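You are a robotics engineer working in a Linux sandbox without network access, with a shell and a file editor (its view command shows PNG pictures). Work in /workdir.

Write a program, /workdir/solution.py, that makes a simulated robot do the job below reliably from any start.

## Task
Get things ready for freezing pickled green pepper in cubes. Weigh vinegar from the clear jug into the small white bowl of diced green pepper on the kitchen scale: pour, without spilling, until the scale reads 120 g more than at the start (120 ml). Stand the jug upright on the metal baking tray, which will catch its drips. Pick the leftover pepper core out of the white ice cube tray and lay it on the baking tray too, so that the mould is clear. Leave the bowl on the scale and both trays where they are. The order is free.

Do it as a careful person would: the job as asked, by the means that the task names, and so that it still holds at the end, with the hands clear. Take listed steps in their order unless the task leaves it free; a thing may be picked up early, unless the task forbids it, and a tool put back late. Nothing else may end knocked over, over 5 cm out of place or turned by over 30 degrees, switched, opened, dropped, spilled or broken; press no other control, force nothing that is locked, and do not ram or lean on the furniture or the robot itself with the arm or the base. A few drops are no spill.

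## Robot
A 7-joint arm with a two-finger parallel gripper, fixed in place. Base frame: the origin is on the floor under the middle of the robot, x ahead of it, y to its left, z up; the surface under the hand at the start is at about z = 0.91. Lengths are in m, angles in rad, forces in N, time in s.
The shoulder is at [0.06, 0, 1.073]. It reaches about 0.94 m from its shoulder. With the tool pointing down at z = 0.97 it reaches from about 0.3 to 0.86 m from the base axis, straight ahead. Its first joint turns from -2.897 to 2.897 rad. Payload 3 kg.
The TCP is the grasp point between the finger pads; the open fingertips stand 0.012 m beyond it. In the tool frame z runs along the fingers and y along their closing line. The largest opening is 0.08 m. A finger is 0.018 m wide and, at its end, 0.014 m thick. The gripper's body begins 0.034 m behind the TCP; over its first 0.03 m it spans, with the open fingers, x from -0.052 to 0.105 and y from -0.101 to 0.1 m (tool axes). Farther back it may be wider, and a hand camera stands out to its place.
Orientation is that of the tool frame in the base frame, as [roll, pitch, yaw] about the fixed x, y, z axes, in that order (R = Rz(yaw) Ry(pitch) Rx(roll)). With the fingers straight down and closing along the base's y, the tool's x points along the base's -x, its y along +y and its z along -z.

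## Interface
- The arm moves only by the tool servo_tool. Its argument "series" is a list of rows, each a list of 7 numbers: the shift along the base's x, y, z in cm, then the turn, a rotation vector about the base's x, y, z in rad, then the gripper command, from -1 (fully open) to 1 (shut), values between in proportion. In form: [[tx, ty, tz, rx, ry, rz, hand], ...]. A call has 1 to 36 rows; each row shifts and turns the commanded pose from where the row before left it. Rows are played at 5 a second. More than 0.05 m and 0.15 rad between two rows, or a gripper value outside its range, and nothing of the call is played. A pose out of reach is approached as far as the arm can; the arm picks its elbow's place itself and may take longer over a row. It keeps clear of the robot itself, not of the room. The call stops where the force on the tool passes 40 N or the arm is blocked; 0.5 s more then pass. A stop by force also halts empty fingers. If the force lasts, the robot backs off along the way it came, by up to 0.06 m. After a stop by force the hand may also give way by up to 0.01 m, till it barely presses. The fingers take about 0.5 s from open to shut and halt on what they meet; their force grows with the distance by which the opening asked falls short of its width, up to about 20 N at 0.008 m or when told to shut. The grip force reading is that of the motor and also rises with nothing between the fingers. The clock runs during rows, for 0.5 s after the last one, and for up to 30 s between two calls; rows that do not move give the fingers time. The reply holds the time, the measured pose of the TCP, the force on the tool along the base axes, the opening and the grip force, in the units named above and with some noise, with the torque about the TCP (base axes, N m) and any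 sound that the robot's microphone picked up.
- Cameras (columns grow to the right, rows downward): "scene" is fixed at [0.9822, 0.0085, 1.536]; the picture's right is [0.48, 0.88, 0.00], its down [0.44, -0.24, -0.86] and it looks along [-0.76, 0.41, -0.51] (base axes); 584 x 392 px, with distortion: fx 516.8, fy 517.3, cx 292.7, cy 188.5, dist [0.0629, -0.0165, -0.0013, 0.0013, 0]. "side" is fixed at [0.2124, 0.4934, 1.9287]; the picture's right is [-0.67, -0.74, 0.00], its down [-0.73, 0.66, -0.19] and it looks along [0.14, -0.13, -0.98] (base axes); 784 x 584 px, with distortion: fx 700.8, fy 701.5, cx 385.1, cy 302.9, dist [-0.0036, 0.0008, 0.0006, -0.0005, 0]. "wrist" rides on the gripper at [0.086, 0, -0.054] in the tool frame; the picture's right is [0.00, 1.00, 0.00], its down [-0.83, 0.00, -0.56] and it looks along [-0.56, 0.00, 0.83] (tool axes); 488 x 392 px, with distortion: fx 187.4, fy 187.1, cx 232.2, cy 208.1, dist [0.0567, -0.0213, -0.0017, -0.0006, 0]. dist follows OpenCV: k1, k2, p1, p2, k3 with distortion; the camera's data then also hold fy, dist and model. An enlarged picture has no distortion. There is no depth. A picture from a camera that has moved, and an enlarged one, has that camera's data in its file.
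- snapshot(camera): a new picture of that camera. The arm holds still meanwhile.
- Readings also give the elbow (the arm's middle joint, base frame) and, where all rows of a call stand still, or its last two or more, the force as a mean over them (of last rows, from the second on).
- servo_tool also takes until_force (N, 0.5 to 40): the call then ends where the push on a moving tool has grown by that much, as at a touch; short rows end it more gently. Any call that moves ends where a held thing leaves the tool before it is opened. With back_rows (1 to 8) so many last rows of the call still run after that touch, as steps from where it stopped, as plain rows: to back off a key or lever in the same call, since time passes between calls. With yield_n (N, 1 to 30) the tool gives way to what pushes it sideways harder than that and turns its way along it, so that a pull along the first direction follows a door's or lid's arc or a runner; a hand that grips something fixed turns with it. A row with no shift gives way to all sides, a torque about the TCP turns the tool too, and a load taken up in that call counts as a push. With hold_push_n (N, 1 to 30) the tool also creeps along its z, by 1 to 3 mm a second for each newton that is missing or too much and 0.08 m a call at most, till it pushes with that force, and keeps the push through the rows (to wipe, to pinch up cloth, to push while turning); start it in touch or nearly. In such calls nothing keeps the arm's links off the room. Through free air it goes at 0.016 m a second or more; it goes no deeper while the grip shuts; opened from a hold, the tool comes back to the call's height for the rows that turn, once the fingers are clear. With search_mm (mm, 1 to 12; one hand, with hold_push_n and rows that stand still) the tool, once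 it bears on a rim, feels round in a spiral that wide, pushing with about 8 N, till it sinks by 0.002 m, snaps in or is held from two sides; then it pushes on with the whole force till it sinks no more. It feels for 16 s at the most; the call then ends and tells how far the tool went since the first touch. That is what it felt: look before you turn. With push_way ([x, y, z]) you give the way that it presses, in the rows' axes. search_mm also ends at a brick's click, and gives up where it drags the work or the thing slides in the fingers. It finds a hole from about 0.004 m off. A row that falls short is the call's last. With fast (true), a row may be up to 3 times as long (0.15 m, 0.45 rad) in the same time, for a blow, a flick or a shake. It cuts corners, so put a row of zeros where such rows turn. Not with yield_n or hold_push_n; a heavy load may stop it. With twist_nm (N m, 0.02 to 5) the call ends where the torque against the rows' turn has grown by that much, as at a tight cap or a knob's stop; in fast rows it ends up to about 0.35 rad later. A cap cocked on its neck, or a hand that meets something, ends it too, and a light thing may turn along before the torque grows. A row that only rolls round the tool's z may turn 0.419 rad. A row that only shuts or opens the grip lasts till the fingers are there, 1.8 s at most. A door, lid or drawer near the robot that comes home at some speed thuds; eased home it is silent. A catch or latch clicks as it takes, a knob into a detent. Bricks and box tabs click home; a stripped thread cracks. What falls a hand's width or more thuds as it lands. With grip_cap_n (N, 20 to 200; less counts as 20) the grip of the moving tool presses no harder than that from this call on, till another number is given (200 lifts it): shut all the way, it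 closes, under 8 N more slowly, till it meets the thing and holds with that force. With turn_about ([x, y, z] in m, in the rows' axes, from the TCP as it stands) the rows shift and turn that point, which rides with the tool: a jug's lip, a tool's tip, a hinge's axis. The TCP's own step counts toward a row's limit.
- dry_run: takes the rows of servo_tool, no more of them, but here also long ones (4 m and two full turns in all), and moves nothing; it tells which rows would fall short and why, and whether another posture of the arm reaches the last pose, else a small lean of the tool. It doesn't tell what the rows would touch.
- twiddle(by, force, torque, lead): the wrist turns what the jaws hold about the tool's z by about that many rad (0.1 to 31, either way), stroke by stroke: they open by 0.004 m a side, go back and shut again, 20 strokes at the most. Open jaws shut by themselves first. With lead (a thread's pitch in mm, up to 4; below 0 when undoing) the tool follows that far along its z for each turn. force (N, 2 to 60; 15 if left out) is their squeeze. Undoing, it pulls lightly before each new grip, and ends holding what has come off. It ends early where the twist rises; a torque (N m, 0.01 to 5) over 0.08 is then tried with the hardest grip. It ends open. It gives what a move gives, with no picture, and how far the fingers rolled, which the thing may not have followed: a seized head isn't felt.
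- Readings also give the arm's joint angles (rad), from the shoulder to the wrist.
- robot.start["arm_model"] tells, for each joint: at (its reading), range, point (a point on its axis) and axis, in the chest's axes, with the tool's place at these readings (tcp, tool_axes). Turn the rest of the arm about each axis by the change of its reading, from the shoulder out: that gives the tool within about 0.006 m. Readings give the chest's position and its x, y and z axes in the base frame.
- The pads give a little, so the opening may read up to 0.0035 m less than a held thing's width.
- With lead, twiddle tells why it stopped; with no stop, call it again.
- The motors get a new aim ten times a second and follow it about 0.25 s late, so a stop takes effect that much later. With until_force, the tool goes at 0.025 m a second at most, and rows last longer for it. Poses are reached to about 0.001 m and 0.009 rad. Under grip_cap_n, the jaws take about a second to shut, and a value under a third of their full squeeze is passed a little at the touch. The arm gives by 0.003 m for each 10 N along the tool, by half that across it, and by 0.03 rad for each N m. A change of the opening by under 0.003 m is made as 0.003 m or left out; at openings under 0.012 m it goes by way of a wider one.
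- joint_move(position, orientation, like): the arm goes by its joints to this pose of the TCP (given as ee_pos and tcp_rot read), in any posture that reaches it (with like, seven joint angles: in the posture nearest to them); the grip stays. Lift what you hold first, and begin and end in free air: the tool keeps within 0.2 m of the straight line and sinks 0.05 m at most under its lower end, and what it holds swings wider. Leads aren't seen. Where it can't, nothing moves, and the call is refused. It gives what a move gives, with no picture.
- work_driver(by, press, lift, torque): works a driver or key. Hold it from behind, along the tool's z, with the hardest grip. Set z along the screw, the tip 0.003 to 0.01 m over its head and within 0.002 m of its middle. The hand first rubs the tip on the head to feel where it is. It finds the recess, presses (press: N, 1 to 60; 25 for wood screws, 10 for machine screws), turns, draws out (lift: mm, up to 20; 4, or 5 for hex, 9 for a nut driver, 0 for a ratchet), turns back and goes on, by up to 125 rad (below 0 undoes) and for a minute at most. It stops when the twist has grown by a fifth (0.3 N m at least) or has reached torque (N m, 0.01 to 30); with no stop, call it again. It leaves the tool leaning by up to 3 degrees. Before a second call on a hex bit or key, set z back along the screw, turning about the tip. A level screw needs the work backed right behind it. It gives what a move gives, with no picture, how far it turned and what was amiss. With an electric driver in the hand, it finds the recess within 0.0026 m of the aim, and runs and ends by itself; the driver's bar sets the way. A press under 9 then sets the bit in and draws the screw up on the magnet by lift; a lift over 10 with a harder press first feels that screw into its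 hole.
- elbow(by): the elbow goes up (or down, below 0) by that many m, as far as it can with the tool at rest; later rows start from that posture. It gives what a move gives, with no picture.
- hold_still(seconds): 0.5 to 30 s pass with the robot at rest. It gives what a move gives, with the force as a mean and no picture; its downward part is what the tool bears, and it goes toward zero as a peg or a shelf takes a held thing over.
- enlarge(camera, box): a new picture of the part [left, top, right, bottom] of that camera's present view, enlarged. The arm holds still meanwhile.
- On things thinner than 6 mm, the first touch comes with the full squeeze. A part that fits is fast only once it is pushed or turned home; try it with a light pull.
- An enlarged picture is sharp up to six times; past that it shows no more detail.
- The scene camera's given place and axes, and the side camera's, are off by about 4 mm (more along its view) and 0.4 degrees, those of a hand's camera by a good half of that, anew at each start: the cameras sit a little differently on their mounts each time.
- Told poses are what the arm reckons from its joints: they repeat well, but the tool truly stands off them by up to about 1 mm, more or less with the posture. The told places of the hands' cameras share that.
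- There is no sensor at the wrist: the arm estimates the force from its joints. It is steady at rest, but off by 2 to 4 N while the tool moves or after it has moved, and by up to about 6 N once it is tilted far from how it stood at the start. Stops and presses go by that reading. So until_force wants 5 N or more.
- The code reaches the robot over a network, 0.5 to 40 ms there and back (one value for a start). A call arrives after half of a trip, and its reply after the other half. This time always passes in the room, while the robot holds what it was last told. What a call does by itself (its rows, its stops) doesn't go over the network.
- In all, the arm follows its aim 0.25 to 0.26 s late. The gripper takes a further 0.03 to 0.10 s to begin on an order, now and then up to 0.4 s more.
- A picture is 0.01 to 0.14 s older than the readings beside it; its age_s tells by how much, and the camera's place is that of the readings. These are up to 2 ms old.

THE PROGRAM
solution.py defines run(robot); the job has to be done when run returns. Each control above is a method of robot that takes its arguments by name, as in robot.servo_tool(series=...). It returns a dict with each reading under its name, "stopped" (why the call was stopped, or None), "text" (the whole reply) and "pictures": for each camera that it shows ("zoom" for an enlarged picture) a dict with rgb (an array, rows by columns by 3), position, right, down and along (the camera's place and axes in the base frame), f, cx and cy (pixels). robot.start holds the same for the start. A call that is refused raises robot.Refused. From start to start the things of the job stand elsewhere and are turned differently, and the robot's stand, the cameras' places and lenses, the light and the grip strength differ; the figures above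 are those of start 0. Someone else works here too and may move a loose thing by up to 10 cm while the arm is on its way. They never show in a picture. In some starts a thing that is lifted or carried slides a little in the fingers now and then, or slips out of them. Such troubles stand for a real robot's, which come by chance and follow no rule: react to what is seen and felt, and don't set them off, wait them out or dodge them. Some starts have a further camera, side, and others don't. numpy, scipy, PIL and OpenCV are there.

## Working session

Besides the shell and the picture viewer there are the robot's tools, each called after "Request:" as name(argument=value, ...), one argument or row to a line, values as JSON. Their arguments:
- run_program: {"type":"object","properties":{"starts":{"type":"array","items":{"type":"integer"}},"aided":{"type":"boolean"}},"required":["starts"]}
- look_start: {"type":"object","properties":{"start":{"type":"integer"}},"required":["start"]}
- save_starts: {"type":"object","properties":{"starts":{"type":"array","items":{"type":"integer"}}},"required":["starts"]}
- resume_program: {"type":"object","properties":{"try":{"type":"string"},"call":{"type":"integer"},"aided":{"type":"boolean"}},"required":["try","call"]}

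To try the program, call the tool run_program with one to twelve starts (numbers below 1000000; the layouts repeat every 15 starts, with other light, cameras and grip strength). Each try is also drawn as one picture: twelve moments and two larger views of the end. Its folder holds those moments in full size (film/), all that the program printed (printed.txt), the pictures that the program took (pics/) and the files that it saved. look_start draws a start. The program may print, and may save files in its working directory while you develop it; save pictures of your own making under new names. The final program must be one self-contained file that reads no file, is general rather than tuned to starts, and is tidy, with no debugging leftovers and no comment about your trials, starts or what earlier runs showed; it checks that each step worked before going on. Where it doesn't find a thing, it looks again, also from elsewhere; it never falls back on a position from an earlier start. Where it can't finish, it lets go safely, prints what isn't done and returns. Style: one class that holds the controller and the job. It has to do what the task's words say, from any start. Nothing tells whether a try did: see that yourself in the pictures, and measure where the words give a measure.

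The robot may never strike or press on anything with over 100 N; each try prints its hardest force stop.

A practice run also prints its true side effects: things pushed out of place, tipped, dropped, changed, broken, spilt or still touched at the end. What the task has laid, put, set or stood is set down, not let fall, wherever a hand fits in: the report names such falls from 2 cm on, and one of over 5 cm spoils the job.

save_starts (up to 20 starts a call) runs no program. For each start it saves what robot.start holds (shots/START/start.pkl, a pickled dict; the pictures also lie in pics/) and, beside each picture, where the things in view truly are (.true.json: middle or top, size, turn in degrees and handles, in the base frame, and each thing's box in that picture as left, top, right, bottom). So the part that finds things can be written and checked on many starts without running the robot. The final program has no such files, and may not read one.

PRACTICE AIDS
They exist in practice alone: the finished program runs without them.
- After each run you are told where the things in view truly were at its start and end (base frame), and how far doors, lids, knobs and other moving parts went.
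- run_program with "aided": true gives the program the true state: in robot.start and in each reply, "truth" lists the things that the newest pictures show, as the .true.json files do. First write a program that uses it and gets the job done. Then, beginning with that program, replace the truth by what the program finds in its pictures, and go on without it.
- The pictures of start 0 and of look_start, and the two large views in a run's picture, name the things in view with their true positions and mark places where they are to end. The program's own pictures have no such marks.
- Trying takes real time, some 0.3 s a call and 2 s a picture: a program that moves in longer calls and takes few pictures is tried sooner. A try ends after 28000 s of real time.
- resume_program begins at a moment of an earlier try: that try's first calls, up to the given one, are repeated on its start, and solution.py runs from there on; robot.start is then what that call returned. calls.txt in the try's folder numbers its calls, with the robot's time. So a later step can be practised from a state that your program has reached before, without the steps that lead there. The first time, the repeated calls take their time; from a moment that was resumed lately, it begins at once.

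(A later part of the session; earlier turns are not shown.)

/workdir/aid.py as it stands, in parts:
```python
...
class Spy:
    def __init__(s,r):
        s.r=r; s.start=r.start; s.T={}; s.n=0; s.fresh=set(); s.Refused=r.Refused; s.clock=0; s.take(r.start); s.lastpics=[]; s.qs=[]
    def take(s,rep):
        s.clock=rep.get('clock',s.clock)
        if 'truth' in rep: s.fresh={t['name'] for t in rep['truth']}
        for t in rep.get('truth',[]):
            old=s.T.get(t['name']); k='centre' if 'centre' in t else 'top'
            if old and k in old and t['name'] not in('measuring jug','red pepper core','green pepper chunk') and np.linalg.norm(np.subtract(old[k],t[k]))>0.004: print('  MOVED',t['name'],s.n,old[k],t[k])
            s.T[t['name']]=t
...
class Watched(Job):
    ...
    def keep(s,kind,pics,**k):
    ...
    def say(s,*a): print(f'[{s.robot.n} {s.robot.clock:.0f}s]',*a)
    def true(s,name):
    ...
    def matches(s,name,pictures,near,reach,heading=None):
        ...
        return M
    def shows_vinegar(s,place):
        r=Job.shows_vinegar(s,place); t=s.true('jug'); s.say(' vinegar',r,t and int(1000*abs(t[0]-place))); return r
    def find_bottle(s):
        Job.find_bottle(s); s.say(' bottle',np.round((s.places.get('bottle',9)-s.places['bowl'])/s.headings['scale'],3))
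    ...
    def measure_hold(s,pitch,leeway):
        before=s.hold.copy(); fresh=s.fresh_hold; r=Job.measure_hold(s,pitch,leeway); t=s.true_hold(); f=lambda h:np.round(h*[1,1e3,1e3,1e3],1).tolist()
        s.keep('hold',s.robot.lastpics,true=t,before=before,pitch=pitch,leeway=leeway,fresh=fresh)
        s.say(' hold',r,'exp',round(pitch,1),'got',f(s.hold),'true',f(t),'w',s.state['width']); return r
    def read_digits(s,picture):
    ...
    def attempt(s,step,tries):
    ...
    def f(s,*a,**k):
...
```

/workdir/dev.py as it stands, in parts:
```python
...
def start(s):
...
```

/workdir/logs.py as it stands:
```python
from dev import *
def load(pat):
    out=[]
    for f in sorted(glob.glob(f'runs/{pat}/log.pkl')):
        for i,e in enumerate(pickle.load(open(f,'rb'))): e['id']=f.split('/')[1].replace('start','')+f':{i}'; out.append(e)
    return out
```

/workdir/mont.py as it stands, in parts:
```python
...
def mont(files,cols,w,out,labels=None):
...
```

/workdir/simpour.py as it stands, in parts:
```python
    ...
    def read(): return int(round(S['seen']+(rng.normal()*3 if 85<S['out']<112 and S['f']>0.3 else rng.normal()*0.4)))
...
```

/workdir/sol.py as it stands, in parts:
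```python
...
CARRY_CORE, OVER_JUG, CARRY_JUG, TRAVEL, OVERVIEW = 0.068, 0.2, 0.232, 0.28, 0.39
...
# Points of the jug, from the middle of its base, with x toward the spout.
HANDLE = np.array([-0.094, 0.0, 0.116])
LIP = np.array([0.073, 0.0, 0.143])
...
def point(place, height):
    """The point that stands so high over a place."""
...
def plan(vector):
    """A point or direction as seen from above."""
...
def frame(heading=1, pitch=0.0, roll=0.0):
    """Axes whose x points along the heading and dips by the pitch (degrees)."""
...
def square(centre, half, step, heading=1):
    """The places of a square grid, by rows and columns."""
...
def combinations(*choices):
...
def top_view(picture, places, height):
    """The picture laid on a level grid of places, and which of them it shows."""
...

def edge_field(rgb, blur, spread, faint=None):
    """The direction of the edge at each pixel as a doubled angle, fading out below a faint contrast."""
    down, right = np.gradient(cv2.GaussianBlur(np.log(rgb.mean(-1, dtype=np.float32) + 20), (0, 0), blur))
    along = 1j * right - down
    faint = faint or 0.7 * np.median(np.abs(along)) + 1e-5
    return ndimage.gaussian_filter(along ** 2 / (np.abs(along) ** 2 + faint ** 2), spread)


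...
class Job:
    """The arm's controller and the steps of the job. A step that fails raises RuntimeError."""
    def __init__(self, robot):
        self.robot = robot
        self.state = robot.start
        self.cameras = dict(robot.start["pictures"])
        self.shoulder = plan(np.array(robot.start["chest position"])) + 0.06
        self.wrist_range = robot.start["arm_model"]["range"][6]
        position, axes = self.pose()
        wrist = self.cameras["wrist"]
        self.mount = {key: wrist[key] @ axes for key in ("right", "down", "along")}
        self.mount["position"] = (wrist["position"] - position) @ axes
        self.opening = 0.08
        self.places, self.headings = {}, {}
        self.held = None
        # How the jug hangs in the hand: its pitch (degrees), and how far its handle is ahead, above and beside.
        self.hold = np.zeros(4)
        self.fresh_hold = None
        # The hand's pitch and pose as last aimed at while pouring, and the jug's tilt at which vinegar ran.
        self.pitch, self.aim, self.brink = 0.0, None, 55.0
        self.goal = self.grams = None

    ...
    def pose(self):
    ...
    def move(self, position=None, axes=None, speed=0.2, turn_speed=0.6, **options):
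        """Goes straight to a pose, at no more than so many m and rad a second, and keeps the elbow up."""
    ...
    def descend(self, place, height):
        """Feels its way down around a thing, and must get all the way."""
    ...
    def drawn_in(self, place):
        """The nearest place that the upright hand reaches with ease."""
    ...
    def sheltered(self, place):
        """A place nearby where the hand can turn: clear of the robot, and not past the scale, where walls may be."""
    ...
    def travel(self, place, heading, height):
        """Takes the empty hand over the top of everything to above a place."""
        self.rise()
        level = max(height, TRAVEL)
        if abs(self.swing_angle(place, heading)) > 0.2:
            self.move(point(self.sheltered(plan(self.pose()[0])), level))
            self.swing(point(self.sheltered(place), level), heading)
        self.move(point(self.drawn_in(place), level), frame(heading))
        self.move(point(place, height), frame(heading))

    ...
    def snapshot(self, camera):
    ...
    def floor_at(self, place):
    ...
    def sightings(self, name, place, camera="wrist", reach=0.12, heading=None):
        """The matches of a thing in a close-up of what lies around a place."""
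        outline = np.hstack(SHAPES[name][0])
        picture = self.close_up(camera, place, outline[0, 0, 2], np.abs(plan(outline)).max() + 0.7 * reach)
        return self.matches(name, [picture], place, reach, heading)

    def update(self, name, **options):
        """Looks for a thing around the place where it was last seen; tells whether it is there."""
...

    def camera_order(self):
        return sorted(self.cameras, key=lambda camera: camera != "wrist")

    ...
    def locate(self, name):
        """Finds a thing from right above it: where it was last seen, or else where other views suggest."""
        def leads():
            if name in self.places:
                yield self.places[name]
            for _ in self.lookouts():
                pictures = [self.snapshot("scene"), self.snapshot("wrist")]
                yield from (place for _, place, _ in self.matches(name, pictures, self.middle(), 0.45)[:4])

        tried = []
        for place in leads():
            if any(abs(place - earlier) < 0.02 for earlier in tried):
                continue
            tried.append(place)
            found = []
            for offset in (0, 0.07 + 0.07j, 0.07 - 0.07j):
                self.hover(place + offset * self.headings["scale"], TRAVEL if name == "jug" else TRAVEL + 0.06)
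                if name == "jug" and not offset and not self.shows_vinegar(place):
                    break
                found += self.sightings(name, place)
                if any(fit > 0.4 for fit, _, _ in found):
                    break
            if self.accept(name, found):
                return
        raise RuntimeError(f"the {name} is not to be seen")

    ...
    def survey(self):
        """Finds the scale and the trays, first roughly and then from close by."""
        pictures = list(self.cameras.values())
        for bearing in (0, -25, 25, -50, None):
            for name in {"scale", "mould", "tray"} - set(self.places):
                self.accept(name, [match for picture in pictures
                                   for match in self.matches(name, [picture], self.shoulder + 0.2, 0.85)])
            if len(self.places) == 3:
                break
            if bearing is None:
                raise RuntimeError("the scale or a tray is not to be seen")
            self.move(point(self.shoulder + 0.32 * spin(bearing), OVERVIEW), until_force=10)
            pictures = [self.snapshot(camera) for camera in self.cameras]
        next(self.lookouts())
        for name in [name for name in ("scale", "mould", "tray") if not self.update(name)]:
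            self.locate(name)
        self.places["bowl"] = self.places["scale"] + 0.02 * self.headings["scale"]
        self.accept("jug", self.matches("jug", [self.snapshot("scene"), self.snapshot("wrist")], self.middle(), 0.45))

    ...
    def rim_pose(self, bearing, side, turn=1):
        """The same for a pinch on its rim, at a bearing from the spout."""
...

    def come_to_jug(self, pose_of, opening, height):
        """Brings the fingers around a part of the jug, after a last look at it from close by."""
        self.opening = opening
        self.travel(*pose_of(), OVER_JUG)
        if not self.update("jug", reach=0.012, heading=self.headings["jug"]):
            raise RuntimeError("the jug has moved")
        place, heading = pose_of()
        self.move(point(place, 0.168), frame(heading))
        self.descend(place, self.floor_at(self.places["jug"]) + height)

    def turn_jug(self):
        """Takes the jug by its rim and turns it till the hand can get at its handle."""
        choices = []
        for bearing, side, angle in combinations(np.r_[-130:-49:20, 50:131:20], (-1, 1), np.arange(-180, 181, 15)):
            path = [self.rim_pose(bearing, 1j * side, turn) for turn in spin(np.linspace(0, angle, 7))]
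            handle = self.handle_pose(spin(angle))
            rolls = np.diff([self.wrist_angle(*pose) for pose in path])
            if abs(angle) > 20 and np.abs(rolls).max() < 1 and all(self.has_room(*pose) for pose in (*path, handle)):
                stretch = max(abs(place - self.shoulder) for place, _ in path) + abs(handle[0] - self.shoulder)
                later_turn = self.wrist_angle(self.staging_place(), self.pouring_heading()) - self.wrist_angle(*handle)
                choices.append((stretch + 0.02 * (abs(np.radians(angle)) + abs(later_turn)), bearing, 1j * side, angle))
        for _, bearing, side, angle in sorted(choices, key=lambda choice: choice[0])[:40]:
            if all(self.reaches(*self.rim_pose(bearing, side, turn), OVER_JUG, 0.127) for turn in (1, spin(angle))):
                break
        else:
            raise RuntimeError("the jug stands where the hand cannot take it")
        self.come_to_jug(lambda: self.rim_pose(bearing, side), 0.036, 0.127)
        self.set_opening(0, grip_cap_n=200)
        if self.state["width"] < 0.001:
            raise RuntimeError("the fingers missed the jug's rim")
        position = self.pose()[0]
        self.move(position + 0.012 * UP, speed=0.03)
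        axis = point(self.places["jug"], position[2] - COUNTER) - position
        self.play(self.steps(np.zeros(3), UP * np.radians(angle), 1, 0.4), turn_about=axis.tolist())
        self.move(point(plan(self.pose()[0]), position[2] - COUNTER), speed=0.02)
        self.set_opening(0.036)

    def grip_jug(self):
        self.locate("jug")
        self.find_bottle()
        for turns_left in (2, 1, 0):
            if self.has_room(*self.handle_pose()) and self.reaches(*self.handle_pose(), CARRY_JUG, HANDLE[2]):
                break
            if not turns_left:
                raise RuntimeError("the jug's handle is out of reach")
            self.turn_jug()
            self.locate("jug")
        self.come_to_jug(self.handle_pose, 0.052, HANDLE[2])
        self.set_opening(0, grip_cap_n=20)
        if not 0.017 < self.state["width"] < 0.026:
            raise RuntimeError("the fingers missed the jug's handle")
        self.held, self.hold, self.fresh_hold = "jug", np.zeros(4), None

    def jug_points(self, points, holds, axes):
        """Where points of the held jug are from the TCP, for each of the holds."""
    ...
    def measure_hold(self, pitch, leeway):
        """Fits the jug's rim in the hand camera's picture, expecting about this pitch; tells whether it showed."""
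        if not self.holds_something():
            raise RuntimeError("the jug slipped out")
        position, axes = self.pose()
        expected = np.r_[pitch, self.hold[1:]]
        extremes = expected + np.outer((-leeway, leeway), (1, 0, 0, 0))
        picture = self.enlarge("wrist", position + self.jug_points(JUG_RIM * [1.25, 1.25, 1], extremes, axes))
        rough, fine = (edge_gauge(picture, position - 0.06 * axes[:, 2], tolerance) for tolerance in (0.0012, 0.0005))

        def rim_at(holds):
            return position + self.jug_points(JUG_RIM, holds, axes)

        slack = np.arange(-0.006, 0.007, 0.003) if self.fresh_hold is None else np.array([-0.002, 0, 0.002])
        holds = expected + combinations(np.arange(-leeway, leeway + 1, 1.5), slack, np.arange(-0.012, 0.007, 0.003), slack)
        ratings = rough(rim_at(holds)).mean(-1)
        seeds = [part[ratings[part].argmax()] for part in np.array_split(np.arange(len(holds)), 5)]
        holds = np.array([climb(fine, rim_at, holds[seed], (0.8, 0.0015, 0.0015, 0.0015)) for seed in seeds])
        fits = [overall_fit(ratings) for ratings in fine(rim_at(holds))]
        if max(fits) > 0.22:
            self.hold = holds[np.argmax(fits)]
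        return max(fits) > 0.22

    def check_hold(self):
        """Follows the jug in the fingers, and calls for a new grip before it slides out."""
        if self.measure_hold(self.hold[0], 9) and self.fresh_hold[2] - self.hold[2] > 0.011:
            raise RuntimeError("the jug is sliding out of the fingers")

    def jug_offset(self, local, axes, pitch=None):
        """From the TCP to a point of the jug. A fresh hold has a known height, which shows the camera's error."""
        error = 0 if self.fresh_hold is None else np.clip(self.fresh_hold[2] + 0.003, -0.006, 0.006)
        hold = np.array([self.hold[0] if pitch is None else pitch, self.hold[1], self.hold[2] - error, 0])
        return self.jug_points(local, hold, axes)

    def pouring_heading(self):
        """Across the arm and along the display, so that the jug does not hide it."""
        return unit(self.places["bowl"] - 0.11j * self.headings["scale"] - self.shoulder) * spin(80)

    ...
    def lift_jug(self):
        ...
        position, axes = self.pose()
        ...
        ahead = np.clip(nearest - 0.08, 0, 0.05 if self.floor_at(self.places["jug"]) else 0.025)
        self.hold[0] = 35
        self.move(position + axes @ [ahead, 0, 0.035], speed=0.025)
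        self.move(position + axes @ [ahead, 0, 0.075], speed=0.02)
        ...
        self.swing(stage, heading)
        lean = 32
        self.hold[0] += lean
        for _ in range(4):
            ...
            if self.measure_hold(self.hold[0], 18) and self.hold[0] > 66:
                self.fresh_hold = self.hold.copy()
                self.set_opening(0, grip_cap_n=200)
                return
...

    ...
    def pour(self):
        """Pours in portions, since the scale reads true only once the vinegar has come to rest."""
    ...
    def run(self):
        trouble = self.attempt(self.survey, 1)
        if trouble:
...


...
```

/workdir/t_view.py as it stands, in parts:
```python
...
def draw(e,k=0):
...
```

```bash
cd /workdir
cat > t_brown.py <<'E'
from logs import *
from sol import *
def ratio(picture,places,h=0.02):
    v,seen=top_view(picture,places,h)
    tint=np.median((picture["rgb"][...,0]+1.0)/(picture["rgb"][...,2]+1.0))
    return (v[...,0]+1)/(v[...,2]+1)/tint,seen,tint
for e in load('02[123]_*'):
    if e['kind']=='find' and e['name']=='jug' and e['true']:
        c,h=e['true']; p=e['pics'][-1]
        r,seen,tint=ratio(p,square(c,0.02,0.002))
        g=square(c,0.06,0.002); r2,s2,_=ratio(p,g,0.03); d=abs(g-c)
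        ring=lambda a:np.mean(r2[(abs(d-a)<0.002)&s2]>1.35) if ((abs(d-a)<0.002)&s2).any() else -1
        print(e['id'],e['n'],e['reach'],'med %.2f seen %.1f tint %.2f'%(np.median(r),seen.mean(),tint),'rings',np.round([ring(a) for a in(.03,.036,.04,.044,.048,.052,.056)],2))
E
python3 t_brown.py
```

```text
021_1:12 9 0.45 med 1.10 seen 1.0 tint 1.08 rings [0.11 0.21 0.27 0.27 0.24 0.07 0.05]
021_1:19 43 0.45 med 1.11 seen 1.0 tint 1.08 rings [0.1  0.19 0.24 0.25 0.24 0.08 0.06]
021_1:20 45 0.12 med 1.92 seen 1.0 tint 1.12 rings [1.   1.   0.97 0.82 0.66 0.33 0.13]
021_1:21 52 0.012 med 1.62 seen 1.0 tint 1.16 rings [1.   1.   1.   1.   0.86 0.64 0.47]
021_1:33 164 0.12 med 3.17 seen 1.0 tint 1.12 rings [1.   1.   1.   0.86 0.35 0.04 0.  ]
021_10:12 7 0.45 med 1.02 seen 1.0 tint 1.13 rings [0.16 0.26 0.28 0.24 0.1  0.   0.03]
021_10:19 41 0.45 med 1.03 seen 1.0 tint 1.13 rings [0.21 0.27 0.27 0.25 0.08 0.   0.06]
021_10:20 44 0.12 med 1.93 seen 1.0 tint 1.15 rings [1.   1.   1.   0.99 0.71 0.27 0.16]
021_10:21 53 0.012 med 1.62 seen 1.0 tint 1.10 rings [0.62 0.57 0.55 0.53 0.56 0.43 0.06]
021_10:22 64 0.12 med 1.94 seen 1.0 tint 1.15 rings [0.99 1.   1.   1.   0.84 0.23 0.15]
021_10:23 68 0.012 med 1.70 seen 1.0 tint 1.20 rings [0.96 1.   0.98 0.96 0.99 0.48 0.48]
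021_10:25 84 0.12 med 1.94 seen 1.0 tint 1.15 rings [1.   1.   1.   0.9  0.77 0.18 0.14]
021_10:26 92 0.012 med 1.65 seen 1.0 tint 1.19 rings [0.97 0.99 0.99 0.99 0.97 0.46 0.4 ]
021_10:38 214 0.12 med 3.76 seen 1.0 tint 1.08 rings [1.   1.   1.   0.99 0.45 0.04 0.  ]
021_10:39 218 0.45 med 2.58 seen 1.0 tint 1.13 rings [1.   1.   0.89 0.7  0.5  0.31 0.03]
021_10:40 220 0.12 med 4.10 seen 1.0 tint 1.08 rings [0.73 0.69 0.64 0.6  0.2  0.   0.  ]
021_10:41 223 0.12 med 1.03 seen 0.0 tint 1.18 rings [-1 -1 -1 -1 -1 -1 -1]
021_10:42 225 0.12 med 0.99 seen 0.2 tint 1.19 rings [0. 0. 0. 0. 0. 0. 0.]
021_10:43 229 0.45 med 1.15 seen 0.0 tint 1.15 rings [-1 -1 -1 -1 -1 -1 -1]
021_10:44 231 0.12 med 0.97 seen 0.0 tint 1.18 rings [-1 -1 -1 -1 -1 -1 -1]
021_10:45 234 0.12 med 0.96 seen 0.0 tint 1.20 rings [-1 -1 -1 -1 -1 -1 -1]
021_10:48 244 0.12 med 0.93 seen 0.0 tint 1.18 rings [-1 -1 -1 -1 -1 -1 -1]
021_10:50 247 0.12 med 0.56 seen 0.0 tint 1.19 rings [-1 -1 -1 -1 -1 -1 -1]
021_10:51 256 0.012 med 0.93 seen 0.0 tint 1.16 rings [-1 -1 -1 -1 -1 -1 -1]
021_10:53 268 0.12 med 0.97 seen 0.0 tint 1.18 rings [-1 -1 -1 -1 -1 -1 -1]
021_10:54 271 0.45 med 2.33 seen 1.0 tint 1.13 rings [1.   1.   0.94 0.74 0.47 0.25 0.  ]
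021_10:55 273 0.12 med 3.83 seen 1.0 tint 1.08 rings [1.   1.   1.   0.92 0.41 0.03 0.  ]
021_10:56 275 0.12 med 1.02 seen 0.6 tint 1.20 rings [0.23 0.23 0.22 0.22 0.06 0.   0.  ]
021_10:57 278 0.12 med 1.01 seen 0.0 tint 1.18 rings [-1 -1 -1 -1 -1 -1 -1]
021_10:58 280 0.12 med 3.94 seen 1.0 tint 1.08 rings [0.74 0.7  0.64 0.57 0.14 0.   0.  ]
021_10:59 284 0.45 med 1.16 seen 0.0 tint 1.15 rings [-1 -1 -1 -1 -1 -1 -1]
021_10:60 286 0.12 med 1.78 seen 0.0 tint 1.17 rings [-1 -1 -1 -1 -1 -1 -1]
021_10:61 288 0.12 med 0.97 seen 0.0 tint 1.18 rings [-1 -1 -1 -1 -1 -1 -1]
021_10:62 291 0.45 med 1.02 seen 0.0 tint 1.11 rings [-1 -1 -1 -1 -1 -1 -1]
021_10:63 294 0.12 med 2.10 seen 1.0 tint 1.16 rings [0.97 0.97 0.94 0.7  0.38 0.05 0.  ]
021_10:64 296 0.12 med 2.02 seen 1.0 tint 1.14 rings [0.96 0.93 0.91 0.71 0.47 0.02 0.  ]
021_10:65 299 0.45 med 3.84 seen 1.0 tint 1.13 rings [1.   1.   1.   0.88 0.55 0.29 0.  ]
021_10:66 302 0.45 med 2.13 seen 1.0 tint 1.04 rings [1.   1.   1.   0.82 0.62 0.27 0.09]
021_10:68 312 0.12 med 0.93 seen 0.0 tint 1.18 rings [-1 -1 -1 -1 -1 -1 -1]
021_10:70 315 0.12 med 0.97 seen 0.0 tint 1.19 rings [-1 -1 -1 -1 -1 -1 -1]
021_10:71 318 0.45 med 2.46 seen 1.0 tint 1.13 rings [1.   1.   0.92 0.71 0.48 0.28 0.01]
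021_10:72 320 0.12 med 3.76 seen 1.0 tint 1.08 rings [1.   1.   1.   0.91 0.38 0.04 0.  ]
021_10:73 323 0.12 med 1.01 seen 0.2 tint 1.19 rings [0. 0. 0. 0. 0. 0. 0.]
021_10:74 325 0.12 med 3.96 seen 1.0 tint 1.08 rings [0.79 0.71 0.67 0.61 0.16 0.   0.  ]
021_10:75 328 0.12 med 1.02 seen 0.0 tint 1.18 rings [-1 -1 -1 -1 -1 -1 -1]
021_10:76 332 0.45 med 1.15 seen 0.0 tint 1.15 rings [-1 -1 -1 -1 -1 -1 -1]
021_10:77 334 0.12 med 0.99 seen 0.0 tint 1.19 rings [-1 -1 -1 -1 -1 -1 -1]
021_10:78 338 0.45 med 1.09 seen 0.0 tint 1.11 rings [-1 -1 -1 -1 -1 -1 -1]
021_10:79 341 0.12 med 2.11 seen 1.0 tint 1.15 rings [0.98 0.97 0.95 0.71 0.41 0.02 0.  ]
021_10:80 344 0.12 med 1.22 seen 0.0 tint 1.10 rings [-1 -1 -1 -1 -1 -1 -1]
021_10:81 348 0.45 med 3.70 seen 1.0 tint 1.13 rings [1.   1.   1.   0.89 0.55 0.27 0.01]
021_10:82 351 0.12 med 2.15 seen 1.0 tint 1.16 rings [0.92 0.91 0.9  0.57 0.42 0.05 0.  ]
021_10:83 354 0.12 med 1.02 seen 0.0 tint 1.19 rings [-1 -1 -1 -1 -1 -1 -1]
021_10:84 357 0.45 med 2.16 seen 1.0 tint 1.03 rings [1.   1.   0.98 0.82 0.63 0.35 0.11]
021_10:85 359 0.12 med 4.01 seen 1.0 tint 1.15 rings [1.   1.   1.   0.96 0.57 0.26 0.  ]
021_10:86 367 0.012 med 3.26 seen 1.0 tint 1.14 rings [1.   1.   1.   1.   0.64 0.06 0.  ]
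021_10:93 395 0.12 med 3.86 seen 1.0 tint 1.08 rings [1.   1.   1.   0.98 0.43 0.05 0.  ]
021_10:94 398 0.45 med 2.59 seen 1.0 tint 1.13 rings [1.   1.   0.92 0.72 0.5  0.3  0.01]
021_10:95 400 0.12 med 3.83 seen 1.0 tint 1.08 rings [0.73 0.68 0.63 0.57 0.14 0.   0.  ]
021_10:96 402 0.12 med 1.01 seen 0.7 tint 1.19 rings [0.21 0.22 0.2  0.2  0.07 0.   0.  ]
021_10:97 405 0.12 med 0.97 seen 0.0 tint 1.17 rings [-1 -1 -1 -1 -1 -1 -1]
021_10:98 408 0.45 med 1.15 seen 0.0 tint 1.15 rings [-1 -1 -1 -1 -1 -1 -1]
021_10:99 410 0.12 med 0.97 seen 0.0 tint 1.18 rings [-1 -1 -1 -1 -1 -1 -1]
021_10:100 413 0.12 med 2.58 seen 0.0 tint 1.17 rings [-1 -1 -1 -1 -1 -1 -1]
021_10:101 416 0.12 med 0.98 seen 0.0 tint 1.18 rings [-1 -1 -1 -1 -1 -1 -1]
021_10:102 419 0.45 med 1.01 seen 0.0 tint 1.11 rings [-1 -1 -1 -1 -1 -1 -1]
021_10:103 422 0.12 med 2.11 seen 1.0 tint 1.17 rings [0.97 0.96 0.93 0.67 0.4  0.05 0.  ]
021_10:104 424 0.12 med 1.04 seen 0.0 tint 1.17 rings [-1 -1 -1 -1 -1 -1 -1]
021_10:105 428 0.45 med 3.55 seen 1.0 tint 1.12 rings [1.   1.   1.   0.87 0.54 0.26 0.  ]
021_10:106 430 0.12 med 2.15 seen 1.0 tint 1.15 rings [0.92 0.92 0.89 0.6  0.43 0.1  0.01]
021_10:107 432 0.12 med 1.96 seen 1.0 tint 1.09 rings [1.   0.97 0.94 0.7  0.42 0.1  0.04]
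021_10:108 435 0.45 med 2.14 seen 1.0 tint 1.04 rings [1.   1.   0.98 0.82 0.6  0.32 0.1 ]
021_10:109 437 0.12 med 4.09 seen 1.0 tint 1.15 rings [1.   1.   1.   0.99 0.64 0.21 0.  ]
021_11:12 6 0.45 med 1.11 seen 1.0 tint 1.20 rings [0.   0.   0.   0.11 0.27 0.28 0.24]
021_11:19 39 0.12 med 2.18 seen 1.0 tint 1.26 rings [1.   0.94 0.81 0.72 0.61 0.49 0.33]
021_11:20 46 0.012 med 1.92 seen 1.0 tint 1.27 rings [1.   1.   1.   1.   0.99 0.44 0.38]
021_11:32 154 0.12 med 3.82 seen 1.0 tint 1.20 rings [1.   0.97 0.81 0.73 0.52 0.09 0.  ]
021_9:12 8 0.45 med 1.11 seen 1.0 tint 1.09 rings [0.01 0.09 0.07 0.02 0.   0.03 0.1 ]
021_9:19 42 0.12 med 2.00 seen 1.0 tint 1.13 rings [1.   1.   0.86 0.79 0.58 0.13 0.14]
021_9:20 49 0.012 med 1.81 seen 1.0 tint 1.12 rings [0.99 1.   1.   1.   0.82 0.38 0.2 ]
021_9:32 156 0.12 med 4.09 seen 1.0 tint 1.08 rings [1.   1.   1.   0.89 0.51 0.12 0.  ]
022_10:12 7 0.45 med 1.02 seen 1.0 tint 1.13 rings [0.17 0.26 0.27 0.24 0.05 0.   0.03]
022_10:19 40 0.12 med 1.98 seen 1.0 tint 1.15 rings [1.   1.   0.99 0.99 0.8  0.27 0.2 ]
022_10:20 49 0.012 med 1.59 seen 1.0 tint 1.10 rings [0.58 0.53 0.55 0.5  0.57 0.45 0.12]
022_10:21 61 0.12 med 2.02 seen 1.0 tint 1.15 rings [0.99 1.   1.   1.   0.82 0.21 0.15]
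022_10:22 65 0.012 med 1.66 seen 1.0 tint 1.19 rings [0.93 0.97 0.96 0.99 0.97 0.51 0.4 ]
022_10:35 171 0.12 med 3.83 seen 1.0 tint 1.08 rings [1.   1.   1.   0.95 0.4  0.03 0.  ]
022_10:36 173 0.12 med 4.07 seen 1.0 tint 1.15 rings [1.   1.   1.   0.98 0.66 0.19 0.  ]
022_12:12 7 0.45 med 0.99 seen 1.0 tint 1.18 rings [0.   0.   0.   0.05 0.09 0.09 0.11]
022_12:19 42 0.12 med 1.73 seen 1.0 tint 1.21 rings [0.56 0.53 0.51 0.5  0.48 0.41 0.33]
022_12:20 49 0.012 med 1.88 seen 1.0 tint 1.18 rings [1.   1.   1.   1.   1.   0.62 0.5 ]
022_12:31 160 0.12 med 3.90 seen 1.0 tint 1.16 rings [1.   0.97 0.82 0.75 0.55 0.23 0.  ]
022_12:32 162 0.12 med 3.90 seen 1.0 tint 1.22 rings [1.   1.   1.   0.93 0.56 0.2  0.  ]
022_13:12 7 0.45 med 1.09 seen 1.0 tint 1.09 rings [0.   0.   0.07 0.16 0.19 0.19 0.08]
022_13:19 42 0.12 med 1.91 seen 1.0 tint 1.14 rings [1.   0.93 0.81 0.74 0.65 0.42 0.12]
022_13:20 50 0.012 med 1.82 seen 1.0 tint 1.15 rings [1.   1.   1.   1.   0.79 0.52 0.28]
022_13:31 153 0.12 med 3.68 seen 1.0 tint 1.13 rings [1.   1.   0.99 0.84 0.33 0.   0.  ]
022_14:12 8 0.45 med 1.08 seen 1.0 tint 1.13 rings [0.2  0.22 0.23 0.26 0.26 0.26 0.21]
022_14:19 41 0.12 med 1.96 seen 1.0 tint 1.21 rings [0.58 0.52 0.48 0.46 0.44 0.35 0.25]
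022_14:20 51 0.012 med 0.88 seen 1.0 tint 1.19 rings [0.46 0.48 0.45 0.48 0.52 0.42 0.23]
022_14:21 63 0.12 med 1.81 seen 1.0 tint 1.20 rings [0.59 0.58 0.54 0.5  0.47 0.41 0.27]
022_14:22 68 0.012 med 1.62 seen 1.0 tint 1.24 rings [1.   1.   1.   1.   0.68 0.37 0.17]
022_14:35 153 0.12 med 3.63 seen 1.0 tint 1.14 rings [1.   0.82 0.75 0.68 0.51 0.26 0.  ]
022_14:36 160 0.012 med 3.13 seen 1.0 tint 1.17 rings [1.   1.   1.   0.8  0.48 0.23 0.  ]
022_14:38 171 0.12 med 4.00 seen 1.0 tint 1.15 rings [1.   0.94 0.81 0.7  0.51 0.26 0.  ]
022_14:39 178 0.012 med 3.14 seen 1.0 tint 1.17 rings [1.   1.   1.   0.81 0.49 0.24 0.  ]
022_14:41 190 0.12 med 3.61 seen 1.0 tint 1.15 rings [1.   0.94 0.81 0.7  0.51 0.26 0.  ]
022_14:42 198 0.012 med 3.31 seen 1.0 tint 1.17 rings [1.   1.   1.   0.8  0.5  0.24 0.  ]
022_14:44 210 0.12 med 3.66 seen 1.0 tint 1.15 rings [1.   0.96 0.82 0.71 0.51 0.24 0.  ]
022_14:45 217 0.012 med 3.26 seen 1.0 tint 1.17 rings [1.   1.   1.   0.79 0.49 0.25 0.  ]
022_14:47 229 0.12 med 3.81 seen 1.0 tint 1.15 rings [1.   0.99 0.83 0.71 0.52 0.26 0.  ]
022_14:48 237 0.012 med 3.08 seen 1.0 tint 1.17 rings [1.   1.   1.   0.8  0.48 0.24 0.  ]
022_16:12 7 0.45 med 1.12 seen 1.0 tint 1.20 rings [0.   0.12 0.17 0.24 0.26 0.29 0.13]
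022_16:19 42 0.12 med 1.87 seen 1.0 tint 1.25 rings [1.   0.97 0.83 0.75 0.69 0.5  0.16]
022_16:20 50 0.012 med 1.53 seen 1.0 tint 1.29 rings [1.   1.   1.   1.   0.96 0.47 0.26]
022_16:32 147 0.12 med 3.13 seen 1.0 tint 1.25 rings [1.   1.   0.93 0.81 0.58 0.04 0.  ]
022_17:12 7 0.45 med 1.05 seen 1.0 tint 1.22 rings [0.15 0.24 0.27 0.29 0.29 0.18 0.06]
022_17:19 41 0.12 med 2.13 seen 1.0 tint 1.25 rings [1.   1.   0.93 0.8  0.75 0.4  0.14]
022_17:20 48 0.012 med 1.85 seen 1.0 tint 1.24 rings [1.   1.   1.   1.   0.96 0.6  0.34]
022_17:31 163 0.12 med 3.67 seen 1.0 tint 1.25 rings [1.   1.   0.91 0.8  0.54 0.   0.  ]
022_18:12 8 0.45 med 1.02 seen 1.0 tint 1.20 rings [0.   0.   0.05 0.04 0.05 0.05 0.09]
022_18:19 44 0.45 med 1.03 seen 1.0 tint 1.20 rings [0.   0.   0.03 0.03 0.04 0.05 0.07]
022_18:20 54 0.45 med 1.85 seen 1.0 tint 1.21 rings [0.57 0.53 0.5  0.49 0.47 0.33 0.1 ]
022_18:21 58 0.12 med 2.13 seen 1.0 tint 1.25 rings [1.   1.   0.87 0.79 0.71 0.46 0.13]
022_18:22 67 0.012 med 1.93 seen 1.0 tint 1.20 rings [1.   1.   1.   1.   1.   0.49 0.36]
022_18:35 183 0.45 med 1.10 seen 1.0 tint 1.20 rings [0.1  0.05 0.   0.   0.03 0.03 0.04]
022_18:36 189 0.12 med 0.88 seen 1.0 tint 1.25 rings [0.4  0.4  0.41 0.16 0.01 0.02 0.05]
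022_18:38 193 0.12 med 2.17 seen 1.0 tint 1.25 rings [0.6  0.61 0.64 0.42 0.28 0.09 0.11]
022_18:39 195 0.12 med 1.33 seen 1.0 tint 1.26 rings [0.49 0.5  0.56 0.43 0.21 0.14 0.1 ]
022_18:40 198 0.12 med 1.48 seen 1.0 tint 1.24 rings [0.5  0.48 0.48 0.25 0.07 0.05 0.09]
022_18:41 207 0.012 med 2.02 seen 1.0 tint 1.25 rings [0.55 0.53 0.51 0.32 0.09 0.05 0.04]
022_18:42 219 0.12 med 2.14 seen 1.0 tint 1.25 rings [0.59 0.54 0.56 0.38 0.16 0.08 0.05]
022_18:43 223 0.012 med 2.18 seen 1.0 tint 1.22 rings [1.   1.   1.   0.82 0.39 0.37 0.4 ]
022_18:49 251 0.12 med 3.69 seen 1.0 tint 1.20 rings [1.   1.   0.97 0.83 0.41 0.   0.  ]
022_18:50 253 0.12 med 3.30 seen 1.0 tint 1.29 rings [1.   1.   1.   1.   0.61 0.03 0.  ]
023_13:12 7 0.45 med 1.09 seen 1.0 tint 1.10 rings [0.   0.   0.08 0.16 0.19 0.17 0.07]
023_13:13 11 0.12 med 1.91 seen 1.0 tint 1.14 rings [1.   0.9  0.8  0.74 0.64 0.41 0.12]
023_13:14 19 0.012 med 1.82 seen 1.0 tint 1.15 rings [1.   1.   1.   1.   0.78 0.46 0.25]
023_13:23 57 0.12 med 4.27 seen 1.0 tint 1.13 rings [1.   1.   0.98 0.83 0.71 0.34 0.  ]
023_13:24 64 0.012 med 4.00 seen 1.0 tint 1.11 rings [1.   1.   1.   1.   0.97 0.35 0.  ]
023_13:25 75 0.12 med 4.46 seen 1.0 tint 1.13 rings [1.   1.   1.   0.91 0.73 0.34 0.01]
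023_13:26 82 0.012 med 4.15 seen 1.0 tint 1.11 rings [1.   1.   1.   1.   0.94 0.4  0.  ]
023_13:27 93 0.12 med 4.49 seen 1.0 tint 1.13 rings [1.   1.   1.   0.9  0.74 0.34 0.  ]
023_13:28 100 0.012 med 4.12 seen 1.0 tint 1.11 rings [1.   1.   1.   1.   0.98 0.34 0.  ]
```

```bash
cd /workdir && python3 - <<'E'
from t_view import *
fs=[draw(e,-1) for e in load('02[123]_*') if e['id'] in('022_12:19','022_14:19','022_14:20','022_18:20','022_10:20','022_18:36','022_18:19','022_13:12')]
os.system('python3 mont.py v/m.png 4 460 '+' '.join(fs))
E
```

```text
(no output)
```

View /workdir/v/m.png

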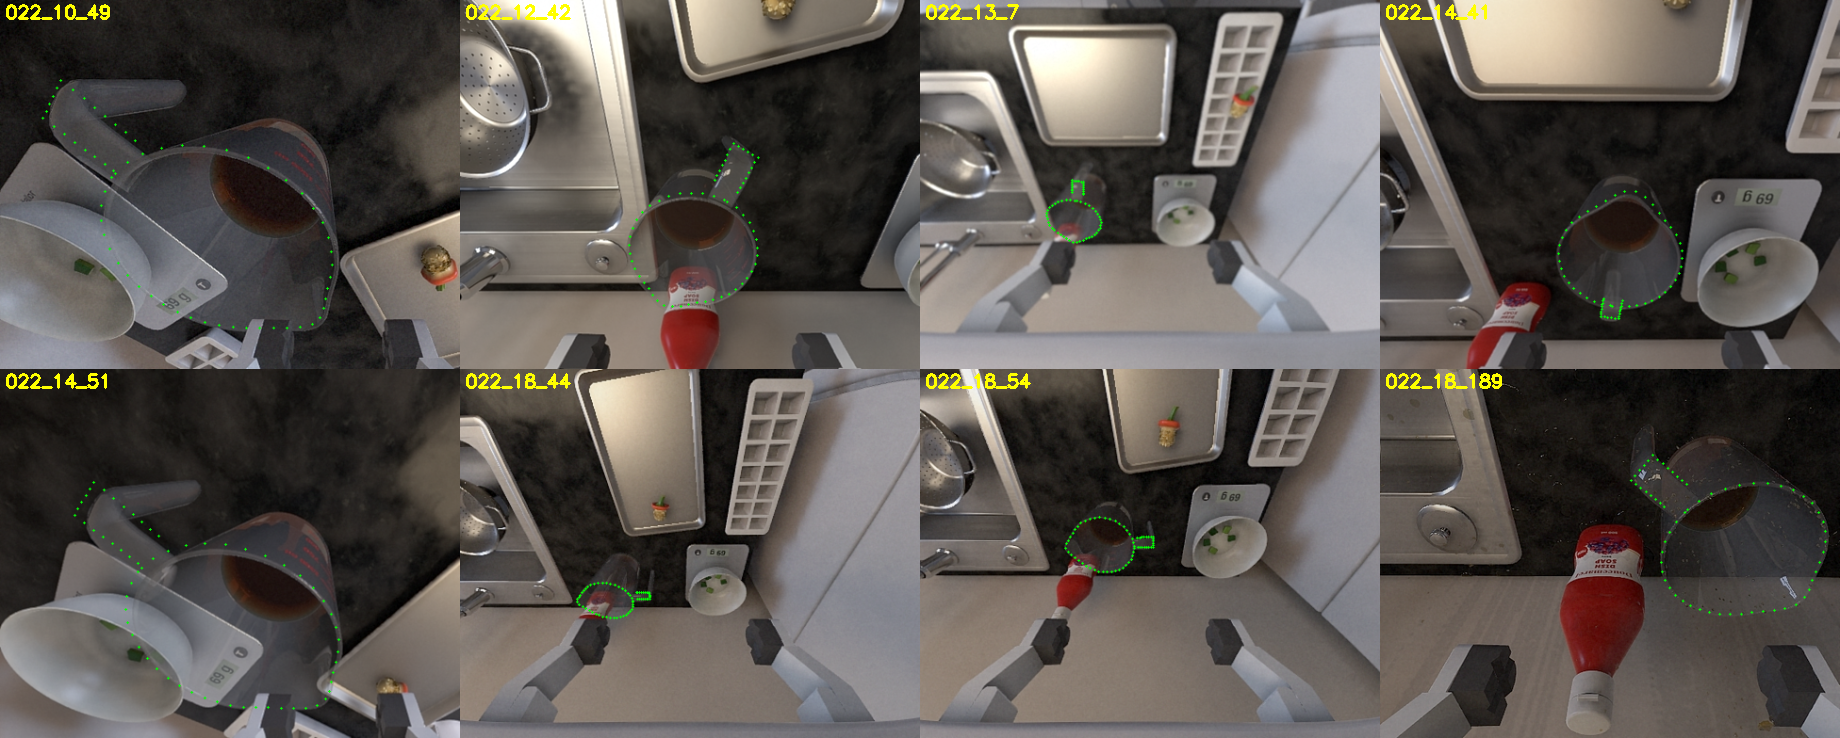

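```bash
cd /workdir && python3 - <<'E'
s=open('sol.py').read()
def rep(a,b,n=1):
    global s
    assert s.count(a)==n,(s.count(a),a)
    s=s.replace(a,b)
rep('HANDLE = np.array([-0.094, 0.0, 0.116])','HANDLE = np.array([-0.076, 0.0, 0.13])')
rep('''def edge_field(''','''def vinegar_share(picture, place):
    """How much of a ring at the bottom of a jug that stands there looks brown."""
    places = square(place, 0.042, 0.002)
    view, seen = top_view(picture, places, 0.025)
    tint = np.median((picture["rgb"][..., 0] + 1.0) / (picture["rgb"][..., 2] + 1.0))
    return np.mean((seen & (view[..., 0] > 1.35 * tint * view[..., 2]))[abs(abs(places - place) - 0.036) < 0.003])


def edge_field(''')
rep('''            self.move(point(self.sheltered(plan(self.pose()[0])), level))
''','''            self.move(point(self.sheltered(plan(self.pose()[0])), TRAVEL))
''')
rep('''        return self.matches(name, [picture], place, reach, heading)
''','''        return [match for match in self.matches(name, [picture], place, reach, heading)
                if name != "jug" or vinegar_share(picture, match[1]) > 0.15]
''')
i=s.index('    def shows_vinegar'); j=s.index('    def camera_order')
s=s[:i]+s[j:]
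rep('''                if name == "jug" and not offset and not self.shows_vinegar(place):
                    break
                found += self.sightings(name, place)
                if any(fit > 0.4 for fit, _, _ in found):
''','''                found += self.sightings(name, place)
                if not found or any(fit > 0.4 for fit, _, _ in found):
''')
rep('''            if len(self.places) == 3:
''','''            if len(self.places) >= 3:
''')
i=s.index('    def come_to_jug'); j=s.index('    def turn_jug')
s=s[:i]+'''    def come_to_jug(self, pose_of, opening, height, vinegar_in_view):
        """Brings the fingers around a part of the jug, making sure on the way that it still stands there."""
        self.opening = opening
        place, heading = pose_of()
        self.travel(self.drawn_in(place), heading, TRAVEL + 0.02)
        if not self.update("jug", reach=0.012, heading=self.headings["jug"]):
            raise RuntimeError("the jug has moved")
        place, heading = pose_of()
        self.move(point(place, OVER_JUG), frame(heading))
        self.move(point(place, 0.168))
        if vinegar_share(self.snapshot("wrist"), self.places["jug"]) < vinegar_in_view:
            raise RuntimeError("the jug has moved")
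        self.descend(place, self.floor_at(self.places["jug"]) + height)

'''+s[j:]
rep('self.rim_pose(bearing, side), 0.036, 0.127)','self.rim_pose(bearing, side), 0.036, 0.127, 0.15)')
rep('self.come_to_jug(self.handle_pose, 0.052, HANDLE[2])','self.come_to_jug(self.handle_pose, 0.064, HANDLE[2], 0.75)')
rep('self.held, self.hold, self.fresh_hold = "jug", np.zeros(4), None','self.held, self.hold = "jug", np.zeros(4)')
rep('''        self.fresh_hold = None
        # The hand''','''        # The hand''')
rep('''        slack = np.arange(-0.006, 0.007, 0.003) if self.fresh_hold is None else np.array([-0.002, 0, 0.002])
        holds = expected + combinations(np.arange(-leeway, leeway + 1, 1.5), slack, np.arange(-0.012, 0.007, 0.003), slack)
''','''        slides, sideways = np.arange(-0.012, 0.007, 0.003), np.arange(-0.004, 0.005, 0.002)
        holds = expected + combinations(np.arange(-leeway, leeway + 1, 1.5), slides, slides, sideways)
''')
i=s.index('    def check_hold'); j=s.index('    def pouring_heading')
s=s[:i]+'''    def check_hold(self):
        """Follows the jug in the fingers, and calls for a new grip if it has slid far with much left to pour."""
        if self.measure_hold(self.hold[0], 9) and self.hold[1:3] @ (0.6, 0.8) < -0.012 and self.goal - self.grams > 40:
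            raise RuntimeError("the jug is sliding out of the fingers")

    def jug_offset(self, local, axes, pitch=None):
        """From the TCP to a point of the jug, at its present pitch in the hand or another one."""
        return self.jug_points(local, np.array([self.hold[0] if pitch is None else pitch, *self.hold[1:3], 0]), axes)

'''+s[j:]
rep('self.hold[0] = 35\n','self.hold[0] = 23\n')
rep('lean = 32\n','lean = 44\n')
rep('''                self.fresh_hold = self.hold.copy()
''','')
rep('self.attempt(self.survey, 1)','self.attempt(self.survey, 3)')
open('sol.py','w').write(s)
a=open('aid.py').read()
a=a.replace("fresh=s.fresh_hold; ","fresh=None; ")
i=a.index("    def shows_vinegar"); j=a.index("    def find_bottle")
a=a[:i]+'''    def descend(s,place,height):
        if s.robot.lastpics and 'jug' in s.places and height>0.1: s.say(' share',round(vinegar_share(s.robot.lastpics[0],s.places['jug']),2),'true local',np.round(1000*(place-s.true('jug')[0])/s.true('jug')[1],1)); s.keep('share',s.robot.lastpics)
        Job.descend(s,place,height)
'''+a[j:]
a=a.replace("""t['name'] not in('measuring jug','red pepper core','green pepper chunk') and np.linalg.norm(np.subtract(old[k],t[k]))>0.004""","""t['name'] not in('green pepper chunk',*s.touched) and np.linalg.norm(np.subtract(old[k],t[k]))>0.004""")
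a=a.replace("s.fresh=set();","s.fresh=set(); s.touched=set();")
a=a.replace("""        Job.descend(s,place,height)
""","""        s.robot.touched.add('measuring jug' if height>0.1 else 'red pepper core'); Job.descend(s,place,height)
""")
a=a.replace("'true',f(t),'w'","'true',f(t),'slide',round(-1e3*s.hold[1:3]@(.6,.8),1),round(-1e3*t[1:3]@(.6,.8),1),'w'")
open('aid.py','w').write(a)
E
cat sol.py aid.py > solution.py; python3 - <<'E'
from dev import *
for s in range(60):
    st,T=start(s); q=st['joint angles']
    if q[1]<-0.58: print(s,st['ee_pos'],q)
E
```

```text
6 [0.2267, 0.3183, 1.2273] [1.129, -0.623, -0.03, 2.262, -0.017, 1.504, 1.107]
15 [0.0119, 0.3361, 1.2458] [1.065, -0.766, 0.419, 2.236, 0.284, 1.623, 1.389]
23 [0.4071, 0.0761, 1.2896] [0.077, -0.597, 0.091, 2.075, 0.051, 1.66, 0.157]
27 [0.4043, -0.0096, 1.2747] [-0.016, -0.639, -0.007, 2.149, -0.005, 1.63, -0.021]
39 [0.3357, -0.0015, 1.2382] [0.003, -0.876, -0.005, 2.384, -0.005, 1.635, 0.0]
43 [0.4002, -0.0009, 1.3295] [0.03, -0.593, -0.021, 1.969, -0.012, 1.766, 0.01]
49 [0.3874, 0.0087, 1.2655] [0.021, -0.696, 0.005, 2.211, 0.002, 1.627, 0.023]
54 [0.3358, -0.0049, 1.3163] [-0.009, -0.791, -0.005, 2.126, -0.003, 1.805, -0.012]
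55 [0.2919, -0.2872, 1.2741] [-0.461, -0.602, -0.293, 2.094, -0.168, 1.627, -0.717]
56 [0.3788, -0.0109, 1.2513] [0.003, -0.733, -0.024, 2.271, -0.016, 1.604, -0.017]
58 [0.4015, 0.0895, 1.2604] [0.129, -0.627, 0.087, 2.175, 0.051, 1.592, 0.201]
59 [-0.0051, 0.3773, 1.2507] [1.002, -0.651, 0.511, 2.126, 0.3, 1.599, 1.431]
```

Request:
run_program(
  starts=[13,15,1],
  aided=true,
)

```text
start 13: the program ran to its end; ended at 141 s after 158 calls; force stops 0; side effects: none; picture: runs/025_start13/film.png
truly, at the start (base frame, m): measuring jug middle [0.596, 0.296, 0.982], turned -148.0 degrees; small white bowl middle [0.472, 0.557, 0.961], turned 135.0 degrees; tray top [0.395, 0.182, 0.914], turned 135.0 degrees; red pepper core middle [0.198, 0.394, 0.958], turned -140.0 degrees; ice cube tray middle [0.218, 0.387, 0.926], turned -135.0 degrees; freezer door middle [-0.198, 0.62, 1.265], turned to 0.0 degrees (shut 0.0, open 112.0)
truly, at the end (base frame, m): measuring jug middle [0.449, 0.13, 0.986], turned -56.0 degrees; small white bowl middle [0.472, 0.557, 0.961], turned 135.0 degrees; tray top [0.395, 0.182, 0.914], turned 135.0 degrees; red pepper core middle [0.337, 0.244, 0.931], turned -141.0 degrees; baking tray middle [0.395, 0.182, 0.919], turned 135.0 degrees; kitchen scale tare button middle [0.436, 0.443, 0.929], slid to -0.0 (shut 0.0, open 0.002); dish soap flip lid middle [0.783, 0.359, 1.129], turned to -0.0 degrees (shut 0.0, open 150.0); ice cube tray middle [0.218, 0.388, 0.926], turned -135.0 degrees; dish soap middle [0.783, 0.359, 1.016], turned -45.0 degrees
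truly, parts that move: freezer door turns from 0 (shut) to 112 (open) degrees: 0 at the start, 0 to 0 on the way, 0 at the end; kitchen scale tare button slides from 0 (shut) to 2 (open) mm: -0 at the start, -0 to -0 on the way, -0 at the end; top sink unit drawer slides from 0 (shut) to 475 (open) mm: 0 at the start, 0 to 0 on the way, 0 at the end; dish soap flip lid turns from 0 (shut) to 150 (open) degrees: -0 at the start, -0 to -0 on the way, -0 at the end; tap spout turns from 0 (shut) to 60 (open) degrees: 0 at the start, 0 to 0 on the way, 0 at the end
The scale reads 121 g more than at the start.

start 15: the program ran to its end; ended at 146 s after 165 calls; force stops 0; side effects: none; picture: runs/025_start15/film.png
truly, at the start (base frame, m): measuring jug middle [0.576, 0.4, 0.982], turned -140.0 degrees; small white bowl middle [0.422, 0.653, 0.961], turned 135.0 degrees; tray top [0.315, 0.27, 0.914], turned 39.0 degrees; red pepper core middle [0.148, 0.489, 0.958], turned -140.0 degrees; ice cube tray middle [0.168, 0.483, 0.926], turned -135.0 degrees; freezer door middle [-0.233, 0.655, 1.265], turned to 0.0 degrees (shut 0.0, open 112.0)
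truly, at the end (base frame, m): measuring jug middle [0.286, 0.229, 0.986], turned -48.0 degrees; small white bowl middle [0.422, 0.653, 0.961], turned 135.0 degrees; tray top [0.315, 0.27, 0.914], turned 39.0 degrees; red pepper core middle [0.38, 0.327, 0.931], turned -141.0 degrees; baking tray middle [0.315, 0.27, 0.919], turned 39.0 degrees; kitchen scale tare button middle [0.386, 0.539, 0.929], slid to -0.0 (shut 0.0, open 0.002); ice cube tray middle [0.168, 0.483, 0.926], turned -135.0 degrees; top sink unit drawer middle [0.351, 0.393, 0.788], slid to 0.0 (shut 0.0, open 0.475); green pepper chunk middle [0.409, 0.62, 0.935], turned -101.0 degrees; dish soap flip lid middle [0.733, 0.454, 1.129], turned to -0.0 degrees (shut 0.0, open 150.0); green pepper chunk middle [0.395, 0.647, 0.935], turned -147.0 degrees; kitchen scale middle [0.408, 0.639, 0.919], turned -45.0 degrees; green pepper chunk middle [0.426, 0.645, 0.935], turned -60.0 degrees
truly, parts that move: freezer door turns from 0 (shut) to 112 (open) degrees: 0 at the start, 0 to 0 on the way, 0 at the end; kitchen scale tare button slides from 0 (shut) to 2 (open) mm: -0 at the start, -0 to -0 on the way, -0 at the end; top sink unit drawer slides from 0 (shut) to 475 (open) mm: 0 at the start, 0 to 0 on the way, 0 at the end; second sink unit drawer slides from 0 (shut) to 475 (open) mm: 0 at the start, 0 to 0 on the way, 0 at the end; dish soap flip lid turns from 0 (shut) to 150 (open) degrees: -0 at the start, -0 to -0 on the way, -0 at the end
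The scale reads 121 g more than at the start.

start 1: the program ran to its end; ended at 137 s after 160 calls; force stops 0; side effects: none; picture: runs/025_start1/film.png
truly, at the start (base frame, m): measuring jug middle [0.552, 0.332, 0.982], turned -43.0 degrees; small white bowl middle [0.421, 0.577, 0.961], turned 135.0 degrees; tray top [0.356, 0.222, 0.914], turned -32.0 degrees; red pepper core middle [0.147, 0.414, 0.958], turned -140.0 degrees; ice cube tray middle [0.167, 0.407, 0.926], turned -135.0 degrees; kitchen scale tare button middle [0.385, 0.463, 0.929], slid to -0.0 (shut 0.0, open 0.002); green pepper chunk middle [0.393, 0.564, 0.935], turned -149.0 degrees; green pepper chunk middle [0.42, 0.546, 0.935], turned -94.0 degrees; green pepper chunk middle [0.396, 0.593, 0.935], turned 152.0 degrees; kitchen scale middle [0.407, 0.563, 0.919], turned -45.0 degrees; green pepper chunk middle [0.447, 0.56, 0.935], turned -37.0 degrees; green pepper chunk middle [0.449, 0.592, 0.935], turned 23.0 degrees; baking tray middle [0.356, 0.222, 0.919], turned -32.0 degrees
truly, at the end (base frame, m): measuring jug middle [0.412, 0.18, 0.986], turned -51.0 degrees; small white bowl middle [0.421, 0.577, 0.961], turned 135.0 degrees; tray top [0.356, 0.222, 0.914], turned -32.0 degrees; red pepper core middle [0.284, 0.27, 0.931], turned -143.0 degrees; baking tray middle [0.356, 0.222, 0.919], turned -32.0 degrees; kitchen scale tare button middle [0.385, 0.463, 0.929], slid to -0.0 (shut 0.0, open 0.002); dish soap flip lid middle [0.732, 0.379, 1.129], turned to -0.0 degrees (shut 0.0, open 150.0); ice cube tray middle [0.167, 0.407, 0.926], turned -135.0 degrees; dish soap middle [0.733, 0.379, 1.016], turned -45.0 degrees
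truly, parts that move: kitchen scale tare button slides from 0 (shut) to 2 (open) mm: -0 at the start, -0 to -0 on the way, -0 at the end; dish soap flip lid turns from 0 (shut) to 150 (open) degrees: -0 at the start, -0 to -0 on the way, -0 at the end; tap spout turns from 0 (shut) to 60 (open) degrees: 0 at the start, 0 to 0 on the way, 0 at the end
The scale reads 121 g more than at the start.
```

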